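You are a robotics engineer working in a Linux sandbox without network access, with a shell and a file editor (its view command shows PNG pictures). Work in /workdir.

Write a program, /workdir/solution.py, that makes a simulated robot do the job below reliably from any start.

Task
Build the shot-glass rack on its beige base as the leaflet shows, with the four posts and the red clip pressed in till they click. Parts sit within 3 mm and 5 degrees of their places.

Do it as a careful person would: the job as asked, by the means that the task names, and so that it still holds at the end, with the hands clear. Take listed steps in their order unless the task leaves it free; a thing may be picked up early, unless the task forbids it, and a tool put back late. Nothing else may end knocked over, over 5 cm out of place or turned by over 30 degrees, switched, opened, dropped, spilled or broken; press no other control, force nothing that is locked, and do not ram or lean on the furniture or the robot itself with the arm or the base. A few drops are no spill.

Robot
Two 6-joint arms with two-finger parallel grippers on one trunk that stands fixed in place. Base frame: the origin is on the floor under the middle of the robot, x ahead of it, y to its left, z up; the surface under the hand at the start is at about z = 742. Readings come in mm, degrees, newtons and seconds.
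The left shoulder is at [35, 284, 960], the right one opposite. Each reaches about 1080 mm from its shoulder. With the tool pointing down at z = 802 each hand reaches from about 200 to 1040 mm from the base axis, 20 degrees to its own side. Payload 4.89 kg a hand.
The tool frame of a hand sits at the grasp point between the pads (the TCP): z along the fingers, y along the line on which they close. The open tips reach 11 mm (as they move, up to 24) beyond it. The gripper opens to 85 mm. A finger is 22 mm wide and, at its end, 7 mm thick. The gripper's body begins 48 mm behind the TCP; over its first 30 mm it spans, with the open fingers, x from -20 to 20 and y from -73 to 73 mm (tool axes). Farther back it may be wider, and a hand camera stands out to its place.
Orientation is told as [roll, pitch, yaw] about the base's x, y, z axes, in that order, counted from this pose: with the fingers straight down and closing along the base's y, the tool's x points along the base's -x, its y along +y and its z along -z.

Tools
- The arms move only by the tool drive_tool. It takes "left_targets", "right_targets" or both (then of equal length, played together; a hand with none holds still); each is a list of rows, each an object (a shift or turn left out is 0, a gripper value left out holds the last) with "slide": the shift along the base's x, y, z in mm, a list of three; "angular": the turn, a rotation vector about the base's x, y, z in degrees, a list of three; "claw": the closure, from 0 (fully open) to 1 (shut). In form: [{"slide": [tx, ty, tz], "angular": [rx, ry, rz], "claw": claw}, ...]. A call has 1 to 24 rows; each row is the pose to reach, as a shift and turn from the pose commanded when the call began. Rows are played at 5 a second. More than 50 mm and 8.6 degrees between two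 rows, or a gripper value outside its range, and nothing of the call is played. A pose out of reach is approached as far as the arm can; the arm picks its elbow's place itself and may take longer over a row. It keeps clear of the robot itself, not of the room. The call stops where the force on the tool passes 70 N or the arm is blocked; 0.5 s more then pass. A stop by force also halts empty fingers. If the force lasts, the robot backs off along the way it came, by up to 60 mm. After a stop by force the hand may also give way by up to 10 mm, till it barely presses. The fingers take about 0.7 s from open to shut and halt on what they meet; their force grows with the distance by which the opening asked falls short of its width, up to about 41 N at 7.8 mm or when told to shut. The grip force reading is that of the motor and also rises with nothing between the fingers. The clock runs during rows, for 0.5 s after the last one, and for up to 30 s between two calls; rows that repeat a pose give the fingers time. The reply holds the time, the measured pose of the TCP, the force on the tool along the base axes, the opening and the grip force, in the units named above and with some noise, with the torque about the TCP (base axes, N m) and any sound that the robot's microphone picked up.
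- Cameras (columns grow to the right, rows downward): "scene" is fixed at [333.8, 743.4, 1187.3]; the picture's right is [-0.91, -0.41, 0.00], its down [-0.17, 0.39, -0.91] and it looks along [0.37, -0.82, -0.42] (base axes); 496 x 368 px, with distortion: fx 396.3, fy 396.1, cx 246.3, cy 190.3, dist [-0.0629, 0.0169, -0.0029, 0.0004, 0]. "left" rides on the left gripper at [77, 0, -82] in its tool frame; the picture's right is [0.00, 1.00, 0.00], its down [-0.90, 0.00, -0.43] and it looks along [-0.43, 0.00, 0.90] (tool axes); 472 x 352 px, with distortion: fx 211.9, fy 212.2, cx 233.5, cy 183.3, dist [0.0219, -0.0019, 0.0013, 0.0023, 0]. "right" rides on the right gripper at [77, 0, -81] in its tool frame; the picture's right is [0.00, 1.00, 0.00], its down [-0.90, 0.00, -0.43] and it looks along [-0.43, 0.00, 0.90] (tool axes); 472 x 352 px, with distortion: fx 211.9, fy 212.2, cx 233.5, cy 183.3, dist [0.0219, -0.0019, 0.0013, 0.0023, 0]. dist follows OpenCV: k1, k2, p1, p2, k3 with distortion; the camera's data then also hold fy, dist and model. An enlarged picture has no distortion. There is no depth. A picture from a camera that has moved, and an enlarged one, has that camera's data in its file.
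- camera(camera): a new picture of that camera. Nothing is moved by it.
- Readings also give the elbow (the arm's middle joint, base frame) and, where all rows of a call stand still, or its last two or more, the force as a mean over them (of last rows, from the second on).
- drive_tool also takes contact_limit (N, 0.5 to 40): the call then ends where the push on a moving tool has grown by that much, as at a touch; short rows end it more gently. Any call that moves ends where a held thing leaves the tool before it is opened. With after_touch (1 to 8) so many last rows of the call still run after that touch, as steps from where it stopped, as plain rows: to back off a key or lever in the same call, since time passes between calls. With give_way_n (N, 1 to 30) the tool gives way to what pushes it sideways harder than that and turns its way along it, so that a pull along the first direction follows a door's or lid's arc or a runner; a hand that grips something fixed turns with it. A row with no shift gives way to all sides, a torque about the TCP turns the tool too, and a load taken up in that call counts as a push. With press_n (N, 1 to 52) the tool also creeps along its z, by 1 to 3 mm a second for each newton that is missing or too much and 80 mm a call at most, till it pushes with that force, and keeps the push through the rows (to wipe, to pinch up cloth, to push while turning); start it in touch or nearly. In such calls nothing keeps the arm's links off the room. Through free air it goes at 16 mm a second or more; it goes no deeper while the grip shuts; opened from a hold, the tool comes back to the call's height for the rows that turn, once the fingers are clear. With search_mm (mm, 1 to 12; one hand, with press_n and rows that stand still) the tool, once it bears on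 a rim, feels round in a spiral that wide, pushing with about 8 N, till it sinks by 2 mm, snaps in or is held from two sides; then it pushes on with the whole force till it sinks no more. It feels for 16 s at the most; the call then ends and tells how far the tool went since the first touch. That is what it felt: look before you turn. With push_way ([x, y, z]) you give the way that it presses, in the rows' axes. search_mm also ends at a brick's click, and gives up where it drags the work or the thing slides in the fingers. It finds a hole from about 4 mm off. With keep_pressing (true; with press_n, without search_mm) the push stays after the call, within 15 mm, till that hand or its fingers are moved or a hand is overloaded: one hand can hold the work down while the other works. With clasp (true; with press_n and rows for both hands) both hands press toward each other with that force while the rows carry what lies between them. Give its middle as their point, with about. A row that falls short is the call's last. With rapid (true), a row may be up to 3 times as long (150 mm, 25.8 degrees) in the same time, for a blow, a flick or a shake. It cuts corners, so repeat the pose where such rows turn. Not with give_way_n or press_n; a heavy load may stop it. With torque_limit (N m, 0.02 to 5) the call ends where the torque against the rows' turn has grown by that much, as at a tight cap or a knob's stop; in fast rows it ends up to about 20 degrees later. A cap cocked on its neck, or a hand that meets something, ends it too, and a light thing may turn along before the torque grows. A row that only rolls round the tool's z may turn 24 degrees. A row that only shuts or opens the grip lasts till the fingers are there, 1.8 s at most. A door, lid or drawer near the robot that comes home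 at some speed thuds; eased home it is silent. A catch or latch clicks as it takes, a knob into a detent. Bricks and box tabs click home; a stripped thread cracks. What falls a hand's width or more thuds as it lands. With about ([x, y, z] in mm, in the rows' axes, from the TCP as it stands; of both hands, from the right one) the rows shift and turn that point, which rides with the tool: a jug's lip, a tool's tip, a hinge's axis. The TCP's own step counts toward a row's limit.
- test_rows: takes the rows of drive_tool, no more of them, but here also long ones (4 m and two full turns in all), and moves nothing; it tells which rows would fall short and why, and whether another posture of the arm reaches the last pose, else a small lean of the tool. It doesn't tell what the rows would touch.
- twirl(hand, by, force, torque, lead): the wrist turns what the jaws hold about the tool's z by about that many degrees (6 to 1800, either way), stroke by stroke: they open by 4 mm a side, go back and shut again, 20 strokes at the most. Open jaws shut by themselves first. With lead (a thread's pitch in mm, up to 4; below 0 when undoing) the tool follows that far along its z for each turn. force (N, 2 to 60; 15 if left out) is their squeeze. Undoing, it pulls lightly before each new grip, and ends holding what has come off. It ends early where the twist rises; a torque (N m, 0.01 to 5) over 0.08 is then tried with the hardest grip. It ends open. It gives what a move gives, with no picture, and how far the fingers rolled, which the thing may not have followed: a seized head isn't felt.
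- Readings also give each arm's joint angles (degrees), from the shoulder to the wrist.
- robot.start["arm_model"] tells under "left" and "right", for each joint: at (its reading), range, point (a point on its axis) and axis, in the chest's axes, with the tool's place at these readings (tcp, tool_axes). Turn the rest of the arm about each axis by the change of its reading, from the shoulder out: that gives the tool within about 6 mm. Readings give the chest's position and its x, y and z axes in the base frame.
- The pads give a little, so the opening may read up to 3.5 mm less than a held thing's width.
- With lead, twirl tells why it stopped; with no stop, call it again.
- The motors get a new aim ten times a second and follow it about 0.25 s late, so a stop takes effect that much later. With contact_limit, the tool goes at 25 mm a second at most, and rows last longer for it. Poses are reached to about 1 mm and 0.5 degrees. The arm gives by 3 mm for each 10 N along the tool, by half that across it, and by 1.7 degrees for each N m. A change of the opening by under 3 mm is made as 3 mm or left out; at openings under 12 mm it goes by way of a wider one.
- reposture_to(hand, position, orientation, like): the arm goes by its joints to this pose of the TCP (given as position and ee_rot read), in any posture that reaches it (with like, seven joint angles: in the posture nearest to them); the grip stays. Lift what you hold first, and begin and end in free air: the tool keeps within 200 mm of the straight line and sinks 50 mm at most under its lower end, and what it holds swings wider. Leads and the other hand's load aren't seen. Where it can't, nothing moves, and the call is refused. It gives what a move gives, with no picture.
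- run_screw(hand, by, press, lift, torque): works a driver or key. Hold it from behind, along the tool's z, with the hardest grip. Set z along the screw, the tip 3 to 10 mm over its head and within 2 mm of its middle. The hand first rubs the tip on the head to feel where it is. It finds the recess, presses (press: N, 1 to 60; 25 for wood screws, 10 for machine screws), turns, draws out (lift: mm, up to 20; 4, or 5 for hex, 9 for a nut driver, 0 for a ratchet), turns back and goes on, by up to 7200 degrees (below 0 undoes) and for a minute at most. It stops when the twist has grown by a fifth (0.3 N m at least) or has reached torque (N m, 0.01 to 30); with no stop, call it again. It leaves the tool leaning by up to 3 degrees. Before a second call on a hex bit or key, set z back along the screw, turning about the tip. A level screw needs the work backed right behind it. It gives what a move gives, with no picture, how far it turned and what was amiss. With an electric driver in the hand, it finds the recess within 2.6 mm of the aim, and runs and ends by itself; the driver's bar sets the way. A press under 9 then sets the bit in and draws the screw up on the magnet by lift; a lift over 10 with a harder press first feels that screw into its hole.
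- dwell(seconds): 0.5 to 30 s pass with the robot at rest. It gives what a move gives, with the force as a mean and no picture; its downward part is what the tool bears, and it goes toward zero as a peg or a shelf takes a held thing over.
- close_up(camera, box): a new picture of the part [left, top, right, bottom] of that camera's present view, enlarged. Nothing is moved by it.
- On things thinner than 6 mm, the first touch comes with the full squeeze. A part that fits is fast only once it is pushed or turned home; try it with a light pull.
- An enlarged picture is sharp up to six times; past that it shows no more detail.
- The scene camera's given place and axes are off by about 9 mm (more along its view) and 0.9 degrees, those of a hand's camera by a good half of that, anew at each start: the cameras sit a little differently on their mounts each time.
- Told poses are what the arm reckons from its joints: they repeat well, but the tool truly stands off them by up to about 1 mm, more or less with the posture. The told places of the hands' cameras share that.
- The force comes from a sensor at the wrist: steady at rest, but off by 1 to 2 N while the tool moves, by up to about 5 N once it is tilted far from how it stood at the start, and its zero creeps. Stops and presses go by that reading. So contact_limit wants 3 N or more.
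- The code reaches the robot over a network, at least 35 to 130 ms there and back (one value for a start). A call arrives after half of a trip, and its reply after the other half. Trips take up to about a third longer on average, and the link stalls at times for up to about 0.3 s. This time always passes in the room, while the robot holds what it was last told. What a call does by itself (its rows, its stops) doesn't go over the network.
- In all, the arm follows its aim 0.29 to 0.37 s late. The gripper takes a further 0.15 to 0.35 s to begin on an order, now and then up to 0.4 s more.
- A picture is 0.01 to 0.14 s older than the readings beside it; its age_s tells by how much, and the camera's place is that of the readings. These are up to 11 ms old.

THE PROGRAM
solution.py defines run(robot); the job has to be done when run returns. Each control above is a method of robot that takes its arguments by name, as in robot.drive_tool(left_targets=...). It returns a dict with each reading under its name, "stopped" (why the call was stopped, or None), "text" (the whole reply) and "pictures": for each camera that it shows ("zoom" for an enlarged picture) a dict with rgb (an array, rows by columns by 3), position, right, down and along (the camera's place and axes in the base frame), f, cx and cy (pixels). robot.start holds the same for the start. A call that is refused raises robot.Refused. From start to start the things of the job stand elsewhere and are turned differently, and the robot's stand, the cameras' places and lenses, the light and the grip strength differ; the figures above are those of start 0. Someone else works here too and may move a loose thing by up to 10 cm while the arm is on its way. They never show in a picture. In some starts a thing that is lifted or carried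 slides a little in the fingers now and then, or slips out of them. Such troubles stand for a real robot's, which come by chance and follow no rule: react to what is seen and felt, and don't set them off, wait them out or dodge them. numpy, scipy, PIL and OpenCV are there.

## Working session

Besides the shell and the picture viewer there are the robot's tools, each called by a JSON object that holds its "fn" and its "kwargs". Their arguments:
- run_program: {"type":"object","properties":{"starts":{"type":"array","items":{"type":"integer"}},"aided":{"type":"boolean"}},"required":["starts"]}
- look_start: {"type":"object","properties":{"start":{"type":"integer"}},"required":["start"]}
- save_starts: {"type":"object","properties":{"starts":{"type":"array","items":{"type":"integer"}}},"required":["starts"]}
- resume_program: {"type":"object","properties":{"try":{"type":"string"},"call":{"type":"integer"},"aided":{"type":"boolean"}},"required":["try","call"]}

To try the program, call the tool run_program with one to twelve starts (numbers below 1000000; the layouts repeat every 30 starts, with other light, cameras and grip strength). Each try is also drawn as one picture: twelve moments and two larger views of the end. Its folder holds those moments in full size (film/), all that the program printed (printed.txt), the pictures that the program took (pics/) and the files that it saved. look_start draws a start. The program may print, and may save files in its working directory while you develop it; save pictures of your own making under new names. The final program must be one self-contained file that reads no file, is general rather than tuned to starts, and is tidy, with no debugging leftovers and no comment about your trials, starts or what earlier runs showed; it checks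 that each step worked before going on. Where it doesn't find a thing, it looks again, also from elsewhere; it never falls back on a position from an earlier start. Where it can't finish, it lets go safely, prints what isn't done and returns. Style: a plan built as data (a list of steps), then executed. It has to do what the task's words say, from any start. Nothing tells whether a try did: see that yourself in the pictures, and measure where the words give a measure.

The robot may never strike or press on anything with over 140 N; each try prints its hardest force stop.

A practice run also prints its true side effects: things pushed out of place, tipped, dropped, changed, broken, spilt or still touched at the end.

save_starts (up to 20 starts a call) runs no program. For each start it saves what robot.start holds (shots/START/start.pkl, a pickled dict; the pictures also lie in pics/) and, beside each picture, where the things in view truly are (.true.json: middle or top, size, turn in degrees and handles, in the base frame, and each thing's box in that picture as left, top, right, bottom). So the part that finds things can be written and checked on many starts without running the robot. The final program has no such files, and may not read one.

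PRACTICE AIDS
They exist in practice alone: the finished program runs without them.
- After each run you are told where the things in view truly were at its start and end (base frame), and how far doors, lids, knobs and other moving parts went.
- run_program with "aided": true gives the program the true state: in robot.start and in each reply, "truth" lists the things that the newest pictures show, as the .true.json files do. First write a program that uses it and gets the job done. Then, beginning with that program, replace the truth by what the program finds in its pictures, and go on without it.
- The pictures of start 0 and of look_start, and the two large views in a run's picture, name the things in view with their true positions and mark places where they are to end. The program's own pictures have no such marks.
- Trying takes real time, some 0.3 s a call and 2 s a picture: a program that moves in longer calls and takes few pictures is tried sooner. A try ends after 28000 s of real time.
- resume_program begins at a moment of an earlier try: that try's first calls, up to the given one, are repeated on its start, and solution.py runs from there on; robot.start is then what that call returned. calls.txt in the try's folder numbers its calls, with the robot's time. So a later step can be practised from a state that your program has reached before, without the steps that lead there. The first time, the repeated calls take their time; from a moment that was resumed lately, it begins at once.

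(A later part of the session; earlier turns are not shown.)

```bash
cd /workdir && ls -la . src dev && wc -l src/*.py
```

```text
.:
total 112
drwxr-xr-x  8 agent agent  4096 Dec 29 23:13 .
drwxr-xr-x 22 root  root   4096 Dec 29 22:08 ..
drwxr-xr-x  2 agent agent  4096 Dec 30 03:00 dev
drwxr-xr-x  2 agent agent  4096 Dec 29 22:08 pics
drwxr-xr-x 44 agent agent  4096 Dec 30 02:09 runs
drwxr-xr-x 32 agent agent  4096 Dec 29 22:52 shots
-rw-r--r--  1 agent agent 75355 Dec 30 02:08 solution.py
drwxr-xr-x  2 agent agent  4096 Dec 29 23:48 src
drwxr-xr-x  3 agent agent  4096 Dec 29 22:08 start0

dev:
total 14092
drwxr-xr-x 2 agent agent    4096 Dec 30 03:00 .
drwxr-xr-x 8 agent agent    4096 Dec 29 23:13 ..
-rw-r--r-- 1 agent agent    2841 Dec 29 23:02 base.py
-rwxr-xr-x 1 agent agent     107 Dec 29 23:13 build.sh
-rw-r--r-- 1 agent agent     440 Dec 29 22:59 cal0.pkl
-rw-r--r-- 1 agent agent    6449 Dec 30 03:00 debug.py
-rw-r--r-- 1 agent agent    3525 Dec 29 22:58 geo.py
-rw-r--r-- 1 agent agent    3675 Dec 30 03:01 known0.pkl
-rw-r--r-- 1 agent agent    3675 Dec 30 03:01 known1.pkl
-rw-r--r-- 1 agent agent    3675 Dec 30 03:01 known2.pkl
-rw-r--r-- 1 agent agent    3675 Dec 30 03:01 known3.pkl
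-rw-r--r-- 1 agent agent    3496 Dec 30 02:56 known4.pkl
-rw-r--r-- 1 agent agent    3675 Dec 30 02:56 known5.pkl
-rw-r--r-- 1 agent agent    3675 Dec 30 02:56 known6.pkl
-rw-r--r-- 1 agent agent    3496 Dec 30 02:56 known7.pkl
-rw-r--r-- 1 agent agent    3675 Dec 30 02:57 known8.pkl
-rw-r--r-- 1 agent agent    3675 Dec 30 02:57 known9.pkl
-rw-r--r-- 1 agent agent    1907 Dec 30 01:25 lib.py
-rw-r--r-- 1 agent agent     484 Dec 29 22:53 m.py
-rw-r--r-- 1 agent agent    1706 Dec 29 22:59 m3.py
-rw-r--r-- 1 agent agent     683 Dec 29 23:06 m4.py
-rw-r--r-- 1 agent agent    2147 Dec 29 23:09 m5.py
-rw-r--r-- 1 agent agent    1478 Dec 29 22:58 measure1.py
-rw-r--r-- 1 agent agent    1807 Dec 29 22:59 measure2.py
-rw-r--r-- 1 agent agent     419 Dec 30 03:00 mem.py
-rw-r--r-- 1 agent agent     650 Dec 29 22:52 mont.py
-rw-r--r-- 1 agent agent     818 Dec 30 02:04 plane.py
-rw-r--r-- 1 agent agent    1790 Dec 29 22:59 rect.py
-rw-r--r-- 1 agent agent 3572841 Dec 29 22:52 scenes0.png
-rw-r--r-- 1 agent agent 3522902 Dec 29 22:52 scenes12.png
-rw-r--r-- 1 agent agent 1747690 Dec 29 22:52 scenes24.png
-rw-r--r-- 1 agent agent     489 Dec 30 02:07 sf.py
-rw-r--r-- 1 agent agent    1740 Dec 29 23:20 survey.py
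-rw-r--r-- 1 agent agent     856 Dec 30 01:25 sv.py
-rw-r--r-- 1 agent agent    2117 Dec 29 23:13 t1.py
-rw-r--r-- 1 agent agent     655 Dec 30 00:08 t10.py
-rw-r--r-- 1 agent agent     506 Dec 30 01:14 t11.py
-rw-r--r-- 1 agent agent    1488 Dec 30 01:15 t12.py
-rw-r--r-- 1 agent agent    1264 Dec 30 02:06 t13.py
-rw-r--r-- 1 agent agent     925 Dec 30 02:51 t14.py
-rw-r--r-- 1 agent agent     843 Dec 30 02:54 t15.py
-rw-r--r-- 1 agent agent     805 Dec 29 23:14 t2.py
-rw-r--r-- 1 agent agent     559 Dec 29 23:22 t3.py
-rw-r--r-- 1 agent agent     802 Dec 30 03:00 t4.py
-rw-r--r-- 1 agent agent     595 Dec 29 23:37 t5.py
-rw-r--r-- 1 agent agent     735 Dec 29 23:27 t6.py
-rw-r--r-- 1 agent agent     370 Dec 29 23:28 t7.py
-rw-r--r-- 1 agent agent     812 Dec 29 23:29 t8.py
-rw-r--r-- 1 agent agent    1212 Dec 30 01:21 t9.py
-rwxr-xr-x 1 agent agent     255 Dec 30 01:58 tr.sh
-rw-r--r-- 1 agent agent  839741 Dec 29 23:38 v.png
-rw-r--r-- 1 agent agent 1487669 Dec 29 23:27 v2.png
-rw-r--r-- 1 agent agent 3039788 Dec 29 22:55 v3.png
-rw-r--r-- 1 agent agent     264 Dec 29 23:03 vs.py

src:
total 104
drwxr-xr-x 2 agent agent  4096 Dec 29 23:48 .
drwxr-xr-x 8 agent agent  4096 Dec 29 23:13 ..
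-rw-r--r-- 1 agent agent  1725 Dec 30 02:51 a_geometry.py
-rw-r--r-- 1 agent agent 15342 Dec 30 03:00 b_shapes.py
-rw-r--r-- 1 agent agent 25015 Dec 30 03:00 c_vision.py
-rw-r--r-- 1 agent agent  8817 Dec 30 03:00 d_arms.py
-rw-r--r-- 1 agent agent 10332 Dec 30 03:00 e_grasps.py
-rw-r--r-- 1 agent agent 16680 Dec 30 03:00 f_builder.py
-rw-r--r-- 1 agent agent   874 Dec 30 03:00 g_plan.py
   66 src/a_geometry.py
  317 src/b_shapes.py
  508 src/c_vision.py
  183 src/d_arms.py
  210 src/e_grasps.py
  359 src/f_builder.py
   21 src/g_plan.py
 1664 total
```

```bash
cd /workdir && cat src/a_geometry.py src/b_shapes.py
```

```text
"""Builds the shot-glass rack in the leaflet's order: dividers, clip, posts, rails.

Parts are found by fitting their known edges to the hand cameras' pictures. The cameras are
first calibrated on the rack's base. A part that lies on its side is passed to the other hand
to get it upright. Poses are 4 x 4 matrices; units are mm, degrees and newtons.
"""
import functools
import itertools
import re
from collections import namedtuple

import cv2
import numpy as np
from numpy.linalg import inv, norm
from scipy.optimize import least_squares
from scipy.spatial.distance import cdist
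from scipy.spatial.transform import Rotation


class Trouble(Exception):
    """A step did not work out."""


# ---------------------------------------------------------------- rigid motions

def pose(xyz=(0, 0, 0), rpy=(0, 0, 0)):
    T = np.eye(4)
    T[:3, :3] = Rotation.from_euler("xyz", rpy, degrees=True).as_matrix()
    T[:3, 3] = xyz
    return T


def turn(roll=0, pitch=0, yaw=0):
    return pose(rpy=(roll, pitch, yaw))


def from_vector(v):
    """The pose for a shift and a rotation vector."""
    T = np.eye(4)
    T[:3, :3] = Rotation.from_rotvec(v[3:], degrees=True).as_matrix()
    T[:3, 3] = v[:3]
    return T


def difference(T, T0):
    """The shift and rotation vector that lead from T0 to T."""
    rotation = Rotation.from_matrix(T[:3, :3] @ T0[:3, :3].T)
    return np.r_[T[:3, 3] - T0[:3, 3], rotation.as_rotvec(degrees=True)]


def apply(T, points):
    return np.asarray(points, float) @ T[:3, :3].T + T[:3, 3]


def raised(T, height):
    return pose((0, 0, height)) @ T


def unit(v):
    return v / np.maximum(norm(v, axis=-1, keepdims=True), 1e-9)


def wrap(degrees):
    return (degrees + 180) % 360 - 180


# ---------------------------------------------------------------- shapes

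# A mark is a sample of an edge: point, tangent, normal of its face (0: any) and the side on
# which that face lies (1: left of the tangent, -1: right of it, 0: not used).

def line(a, b, count, normal=(0, 0, 0), side=0):
    a, b = np.array(a, float), np.array(b, float)
    return [np.r_[a + (b - a) * t, unit(b - a), normal, side]
            for t in (np.arange(count) + 0.5) / count]


def rectangle(centre, size, counts, side=1):
    """The rim of a level face (side 1) or of a hole in one (side -1)."""
    marks = []
    for k, (out_x, out_y) in enumerate([(0, -1), (1, 0), (0, 1), (-1, 0)]):
        middle = np.add(centre, (out_x * size[0] / 2, out_y * size[1] / 2, 0))
        half = 0.42 * size[k % 2] * np.array([-out_y, out_x, 0])
        marks += line(middle - half, middle + half, counts[k % 2], (0, 0, 1), side)
    return marks


def ring(centre, radius, count, normal=(0, 0, 1), side=-1):
    angles = np.arange(count) * 2 * np.pi / count
    return [np.r_[np.add(centre, (radius * c, radius * s, 0)), -s, c, 0, normal, side]
            for c, s in zip(np.cos(angles), np.sin(angles))]


def carried(T, marks):
    """The marks, moved by T."""
    marks = np.array(marks)
    marks[:, :9] = (marks[:, :9].reshape(-1, 3, 3) @ T[:3, :3].T).reshape(-1, 9)
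    marks[:, :3] += T[:3, 3]
    return marks


def box(x, y, z):
    return np.sort([x, y, z], axis=1).T.astype(float)


def box_edges(corners, count):
    marks = []
    for axis, i, j in itertools.product(range(3), (0, 1), (0, 1)):
        ends = np.zeros((2, 3))
        ends[:, axis] = corners[:, axis] + (1.5, -1.5)
        ends[:, axis - 1], ends[:, axis - 2] = corners[i, axis - 1], corners[j, axis - 2]
        marks += line(ends[0], ends[1], count)
    return marks


class Shape:
    """A solid made of boxes and of rods (radius, z0, z1) about its z axis."""

    def __init__(self, boxes=(), rods=(), marks=(), spots=(), colour="grey", axis=0):
        self.boxes = np.reshape(boxes, (-1, 2, 3))
        self.rods = rods
        self.marks = np.reshape(marks, (-1, 10))
        self.spots = np.reshape(spots, (-1, 3))
        self.colour = colour
        self.axis = axis
        round_bounds = [box((-r, r), (-r, r), (z0, z1)) for r, z0, z1 in rods]
        self.bounds = np.reshape([*self.boxes, *round_bounds], (-1, 2, 3))
        self.low, self.high = self.bounds.min((0, 1)), self.bounds.max((0, 1))
        self.middle = (self.low + self.high) / 2
        self.radius = norm(self.high - self.middle)

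    def marks_from(self, eye):
        """The marks, with the outlines that the rods show to this eye."""
        marks = [self.marks]
        for r, z0, z1 in self.rods:
            spread = np.arccos(min(1, r / max(np.hypot(eye[0], eye[1]), 1e-9)))
            for angle in np.arctan2(eye[1], eye[0]) + np.array([spread, -spread]):
                x, y = r * np.cos(angle), r * np.sin(angle)
                marks += line((x, y, z0 + 1), (x, y, z1 - 1), int((z1 - z0) / 3))
        return np.vstack(marks)

    def hides(self, points, eye, grow=-0.15):
        """Which of the points the solid hides from the eye, all in its own frame."""
        rays = eye - points
        rays[np.abs(rays) < 1e-6] = 1e-6
        a = (self.boxes[:, :1] - grow - points) / rays
        b = (self.boxes[:, 1:] + grow - points) / rays
        enter, leave = np.minimum(a, b).max(2), np.maximum(a, b).min(2)
        hidden = (np.maximum(enter, 0) < np.minimum(leave, 1)).any(0)
        for r, z0, z1 in self.rods:
            level = (rays[:, :2] ** 2).sum(1)
            nearest = -(points[:, :2] * rays[:, :2]).sum(1) / level
            square = nearest ** 2 - ((points[:, :2] ** 2).sum(1) - (r + grow) ** 2) / level
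            half = np.sqrt(np.maximum(square, 0))
            a, b = (np.array([[z0 - grow], [z1 + grow]]) - points[:, 2]) / rays[:, 2]
            enter = np.maximum(nearest - half, np.minimum(a, b))
            leave = np.minimum(nearest + half, np.maximum(a, b))
            hidden |= np.maximum(enter, 0) < np.minimum(leave, 1)
        return hidden

    def distance(self, points):
        """From each point to the solid; below zero inside it."""
        def outside(excess):
            return norm(np.maximum(excess, 0), axis=-1) + np.minimum(excess.max(-1), 0)

        found = list(outside(np.maximum(self.boxes[:, :1] - points, points - self.boxes[:, 1:])))
        for r, z0, z1 in self.rods:
            height = np.maximum(z0 - points[:, 2], points[:, 2] - z1)
            found.append(outside(np.c_[norm(points[:, :2], axis=1) - r, height]))
        return np.min(found, axis=0)

    def skin(self):
        """Points that cover the surface."""
        points = []
        for low, high in self.boxes:
            counts = np.clip(np.ceil((high - low) / 7), 1, 4 + (high - low) // 25).astype(int) + 1
            grid = np.array(list(itertools.product(*map(np.linspace, low, high, counts))))
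            points.extend(grid[((grid == low) | (grid == high)).any(1)])
        for r, z0, z1 in self.rods:
            points += [mark[:3] for z in np.linspace(z0, z1, 4) for mark in ring((0, 0, z), r, 10)]
        return np.array(points)

    def clearance(self, T, other, other_T, enough=30):
        """The gap between this solid at pose T and another, as far as it is less than enough."""
        relative = inv(other_T) @ T
        if norm(apply(relative, self.middle) - other.middle) > self.radius + other.radius + enough:
            return enough
        points = apply(relative, self.skin)
        points = points[((points > other.low - enough) & (points < other.high + enough)).all(1)]
        if not len(points):
            return enough
        return min(enough, other.distance(points).min(),
                   self.distance(apply(inv(relative), other.skin)).min())


CORNERS = [(x, y) for x in (-117, 117) for y in (-95, 95)]


def base_shape():
    boxes = [box((-20, 20), (-112, -90), (0, 20)), box((-11, 11), (-104.5, -99.5), (20, 33)),
             box((-108, 108), (-86, 86), (0, 6))]
    marks = rectangle((0, -101, 20), (40, 22), (10, 5))
    del marks[15:25]
    spots = [(x, -108, 18.5) for x in (-14, 0, 14)]
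    for x, y in CORNERS:
        boxes.append(box((x - 11, x + 11), (y - 11, y + 11), (0, 42)))
        marks += rectangle((x, y, 42), (22, 22), (4, 4)) + ring((x, y, 42), 5.65, 12)
        spots += [(x + dx, y + dy, 40.5) for dx in (-7, 7) for dy in (-7, 7)]
    for s in (-1, 1):
        boxes += [box((108 * s, 112 * s), (-84, 84), (0, 42)),
                  box((-106, 106), (86 * s, 90 * s), (0, 42))]
        spots += [(110 * s, t, 42) for t in (-66, -22, 22, 66)]
        spots += [(t, 88 * s, 42) for t in (-88, -44, 0, 44, 88)]
    marks += rectangle((0, 0, 42), (224, 180), (24, 20))
    marks += rectangle((0, 0, 42), (216, 172), (14, 12), -1)
    for x, y in itertools.product(range(-77, 78, 22), range(-55, 56, 22)):
        marks += rectangle((x, y, 6), (16, 16), (1, 1), -1)
    return Shape(boxes, marks=marks, spots=spots, colour="beige")


def divider_shape(length, notches, notches_up, colour):
    end = length / 2
    stops = [-end - 2.5, *notches, end + 2.5]
    teeth = [(a + 2.5, b - 2.5) for a, b in zip(stops, stops[1:])]
    whole = [(-end, end)]
    upper, lower = (teeth, whole) if notches_up else (whole, teeth)
    boxes, marks = [], []
    for spans, rim, inward in ((upper, 50, -1), (lower, 0, 1)):
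        for a, b in spans:
            boxes += [box((a, b), (-2, 2), (25, rim + 3 * inward)),
                      box((a + 3, b - 3), (-2, 2), (25 + inward, rim))]
            count = int((b - a) / 8)
            if rim:
                marks += rectangle(((a + b) / 2, 0, rim), (b - a - 4, 4), (count, 0))
            for s in (-1, 1):
                marks += line((a + 4, 2 * s, rim), (b - 4, 2 * s, rim), count // 2, (0, s, 0))
                for x, y in itertools.product((a, b), (-2, 2)):
                    marks += line((x, y, 25 - 3 * inward), (x, y, rim + 4 * inward), 4, (0, s, 0))
    for s in (-1, 1):
        for x, z, facing in ((end, 47, (-s, 0, 0.3)), (end - 2, 50, (-s, 0, -0.5)), (end, 3, (s, 0, 0.3))):
            marks += line((x * s, -1.2, z), (x * s, 1.2, z), 5, facing, s)
        for x, z in itertools.product(np.arange(notches[0] - 22, end, 44), (14, 36)):
            hole = carried(pose((x, 2 * s, z), (-90 * s, 0, 0)), ring((0, 0, 0), 5, 8))
            marks.extend(hole[hole[:, 2] > z - 1])
    spots = [(x, 0, 48) for a, b in teeth for x in (a + 7, b - 7)] + [(4.5 - end, 0, 48), (end - 4.5, 0, 48)]
    return Shape(boxes, marks=marks, spots=spots, colour=colour)


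def rail_shape(length, lug_top, colour):
    hole, side = length / 2 - 11, int(colour != "grey")
    boxes = [box((11 - hole, hole - 11), (-11, 11), (0, 16))]
    marks = []
    for T, top in ((pose(), lug_top), (pose((0, 0, 16), (180, 0, 0)), 24 - lug_top)):
        face = rectangle((0, 0, 16), (length - 44, 22), (24, 6 * (top < 16)), side)
        for s in (-1, 1):
            face += rectangle((s * hole, 0, top), (22, 22), (4, 0), side)
            face += line((s * length / 2, -9, top), (s * length / 2, 9, top), 6, (0, 0, 1), s * side)
            face += ring((s * hole, 0, top), 4.55, 14, side=-side)
        marks.extend(carried(T, face))
    for s in (-1, 1):
        boxes.append(box((s * hole - 11, s * hole + 11), (-11, 11), (lug_top - 8, lug_top)))
        for z in (0, 16):
            marks += line((15 - hole, 11 * s, z), (hole - 15, 11 * s, z), 8, (0, s, 0))
        for x, z in ((length / 2, lug_top), (hole - 11, 24 - lug_top)):
            for end in (-x, x):
                marks += line((end, 11 * s, z - 7), (end, 11 * s, z - 1), 3, (0, s, 0))
    spots = [(x, 0, 15) for x in np.linspace(20 - hole, hole - 20, 9)]
    return Shape(boxes, marks=marks, spots=spots, colour=colour)


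def post_shape():
    marks = []
    for z, radius, count in [(0, 3.2, 10), (12, 10, 24), (52, 10, 24), (71, 2.2, 10)]:
        marks += ring((0, 0, z), radius, count, (0, 0, 0), 0)
    return Shape(rods=[(5.5, 2.5, 12), (10, 12, 52), (4, 52, 69), (2.2, 0, 2.5), (2.2, 69, 71)],
                 marks=marks, spots=[(0, 0, z) for z in (20, 32, 44)], axis=2)


def clip_shape():
    block, fin = box((-17.4, 17.4), (-10, 10), (0, 16)), box((-16.6, 16.6), (-3, 3), (16, 37.5))
    spots = [(x, 0, z) for x in (-12, 0, 12) for z in (7, 20, 31)]
    return Shape([block, fin], marks=box_edges(block, 6) + box_edges(fin, 5), spots=spots,
                 colour="red")


def post_holder_shape():
    marks = rectangle((0, 0, 18.5), (186, 38), (16, 8), 1)
    return Shape([box((-93, 93), (-19, 19), (0, 18.5))], marks=marks,
                 spots=[(x, 0, 18.5) for x in (-50, 0, 50)])


def divider_holder_shape():
    boxes, marks = [box((-74, 74), (-119.5, 119.5), (0, 5))], []
    for x in (-66, 66):
        boxes.append(box((x - 8, x + 8), (-119.5, 119.5), (5, 20)))
        for y in range(-85, 86, 34):
            marks += rectangle((x, y, 20), (16, 29), (1, 3))
        for y in (-112, 112):
            marks += rectangle((x, y, 20), (16, 15), (3, 2))
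    for y in (-119.5, 119.5):
        marks += line((-55, y, 5), (55, y, 5), 6, (0, 0, 1))
    spots = [(x, y, 20) for x in (-66, 66) for y in range(-85, 86, 34)]
    return Shape(boxes, marks=marks, spots=spots)


def pump_stand_shape():
    """The neighbouring job's stand, with the room that its pumps take."""
    return Shape([box((-87.5, 87.5), (-58, 58), (0, 26)), box((-75, 75), (-44, 44), (26, 135))],
                 marks=rectangle((0, 0, 26), (175, 116), (16, 12), 0),
                 spots=[(x, y, 26) for x in (-83, 83) for y in (-53, 53)])


def leaflet_shape():
    marks = []
    for y in (0, 8, 95, 182, 269, 297):
        marks += line((-200, y, 0), (200, y, 0), 16)
    for x in (-210, -201, -67, 67, 201, 210):
        marks += line((x, 8, 0), (x, 269, 0), 8)
    return Shape([box((-210, 210), (0, 297), (-60, 0))], marks=marks,
                 spots=[(x, 4, 0) for x in (-150, 0, 150)])


def fingertip(gap):
    """How far the fingertips reach beyond the TCP at this opening."""
    return -33 + np.sqrt(57 ** 2 - (gap / 2 - 5.4) ** 2)


@functools.cache
def gripper_shape(gap, whole=True):
    """The hand at this opening; if not whole, only what its own camera can see of it."""
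    tip, half = fingertip(gap), gap / 2
    boxes = [box((-20, 20), (-42, 42), (-90, -46))]
    if whole:
        boxes += [box((-38, 38), (-38, 38), (-200, -88)), box((-55, -33), (-25, 25), (-122, -75)),
                  box((38, 100), (-22, 22), (-116, -78)), box((-42, 42), (-42, 42), (-290, -190))]
    for s in (-1, 1):
        boxes += [box((-11, 11), (s * half, s * (half + 7)), (tip - 6, tip)),
                  box((-11, 11), (s * half, s * (half + 11.5)), (tip - 38, tip - 6)),
                  box((-14, 14), (s * half, s * (half + 32)), (tip - 54, tip - 38)),
                  box((-19, 19), (s * 5, s * (half * 0.55 + 50)), (-48, tip - 54)),
                  box((-19, 19), (s * 5, s * (half * 0.25 + 63)), (-76 - half * 0.4, -48))]
    return Shape(boxes)


# A way in which a thing can rest: its pose over the table, and the turns that are searched.
Rest = namedtuple("Rest", "pose yaws")
Kind = namedtuple("Kind", "shape rests count")
LEVEL = Rest(pose(), range(0, 180, 2))
IN_HOLDER = Rest(pose((0, 0, 5)), range(0, 180, 2))
KINDS = {
    "base": Kind(base_shape(), [Rest(pose(), range(0, 360, 2))], 1),
    "leaflet": Kind(leaflet_shape(), [Rest(pose((0, 0, 4), (60, 0, 0)), range(250, 290))], 1),
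    "pump stand": Kind(pump_stand_shape(), [Rest(pose(), range(-20, 20, 2))], 1),
    "long divider": Kind(divider_shape(215, (-66, -22, 22, 66), True, "blue"), [IN_HOLDER], 3),
    "short divider": Kind(divider_shape(171, (-44, 0, 44), False, "green"), [IN_HOLDER], 4),
    "divider holder": Kind(divider_holder_shape(), [LEVEL], 1),
    "long rail": Kind(rail_shape(256, 8, "beige"), [LEVEL], 2),
    "short rail": Kind(rail_shape(212, 16, "grey"), [LEVEL], 2),
    "clip": Kind(clip_shape(), [Rest(pose(), range(0, 180, 10)),
                                Rest(pose((0, 18, 10), (90, 0, 0)), range(0, 360, 10)),
                                Rest(pose((0, 17, 14.4), (107.7, 0, 0)), range(0, 360, 10))], 1),
    "post holder": Kind(post_holder_shape(), [LEVEL], 1),
    "post": Kind(post_shape(), [Rest(pose((0, 32, 10), (90, 0, 0)), range(0, 360, 6))], 4),
}
HOLDER_HOLES = [pose((x, 0, 6.5)) for x in (-75, -25, 25, 75)]




def fallen_rests(kind, tilted):
    """How a fallen part may lie on the table or on other things: level, or with one end up."""
    shape = KINDS[kind].shape
    rolls, pitches = {"divider": (range(0, 136, 15), (-16, -8, 8, 16)),
                      "rail": ((0, 45, 90, 135, 180), (-20, -10, -5, 5, 10, 20)),
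                      "clip": ((0, 90, 108), (-45, 45, 90)),
                      "post": ((0,), (-90, -65, -40, -20, 20, 40, 65, 90))}[kind.split()[-1]]
    lying = turn(pitch=90 * (shape.axis == 2)) @ pose(-shape.middle)
    for roll, pitch in itertools.product(rolls, pitches if tilted else [0]):
        T = turn(roll, pitch) @ lying
        for floor in (0, 18, 42, 56):
            yield Rest(raised(T, floor - apply(T, shape.skin)[:, 2].min()),
                       np.arange(0, 360, 360 / shape.radius))
```

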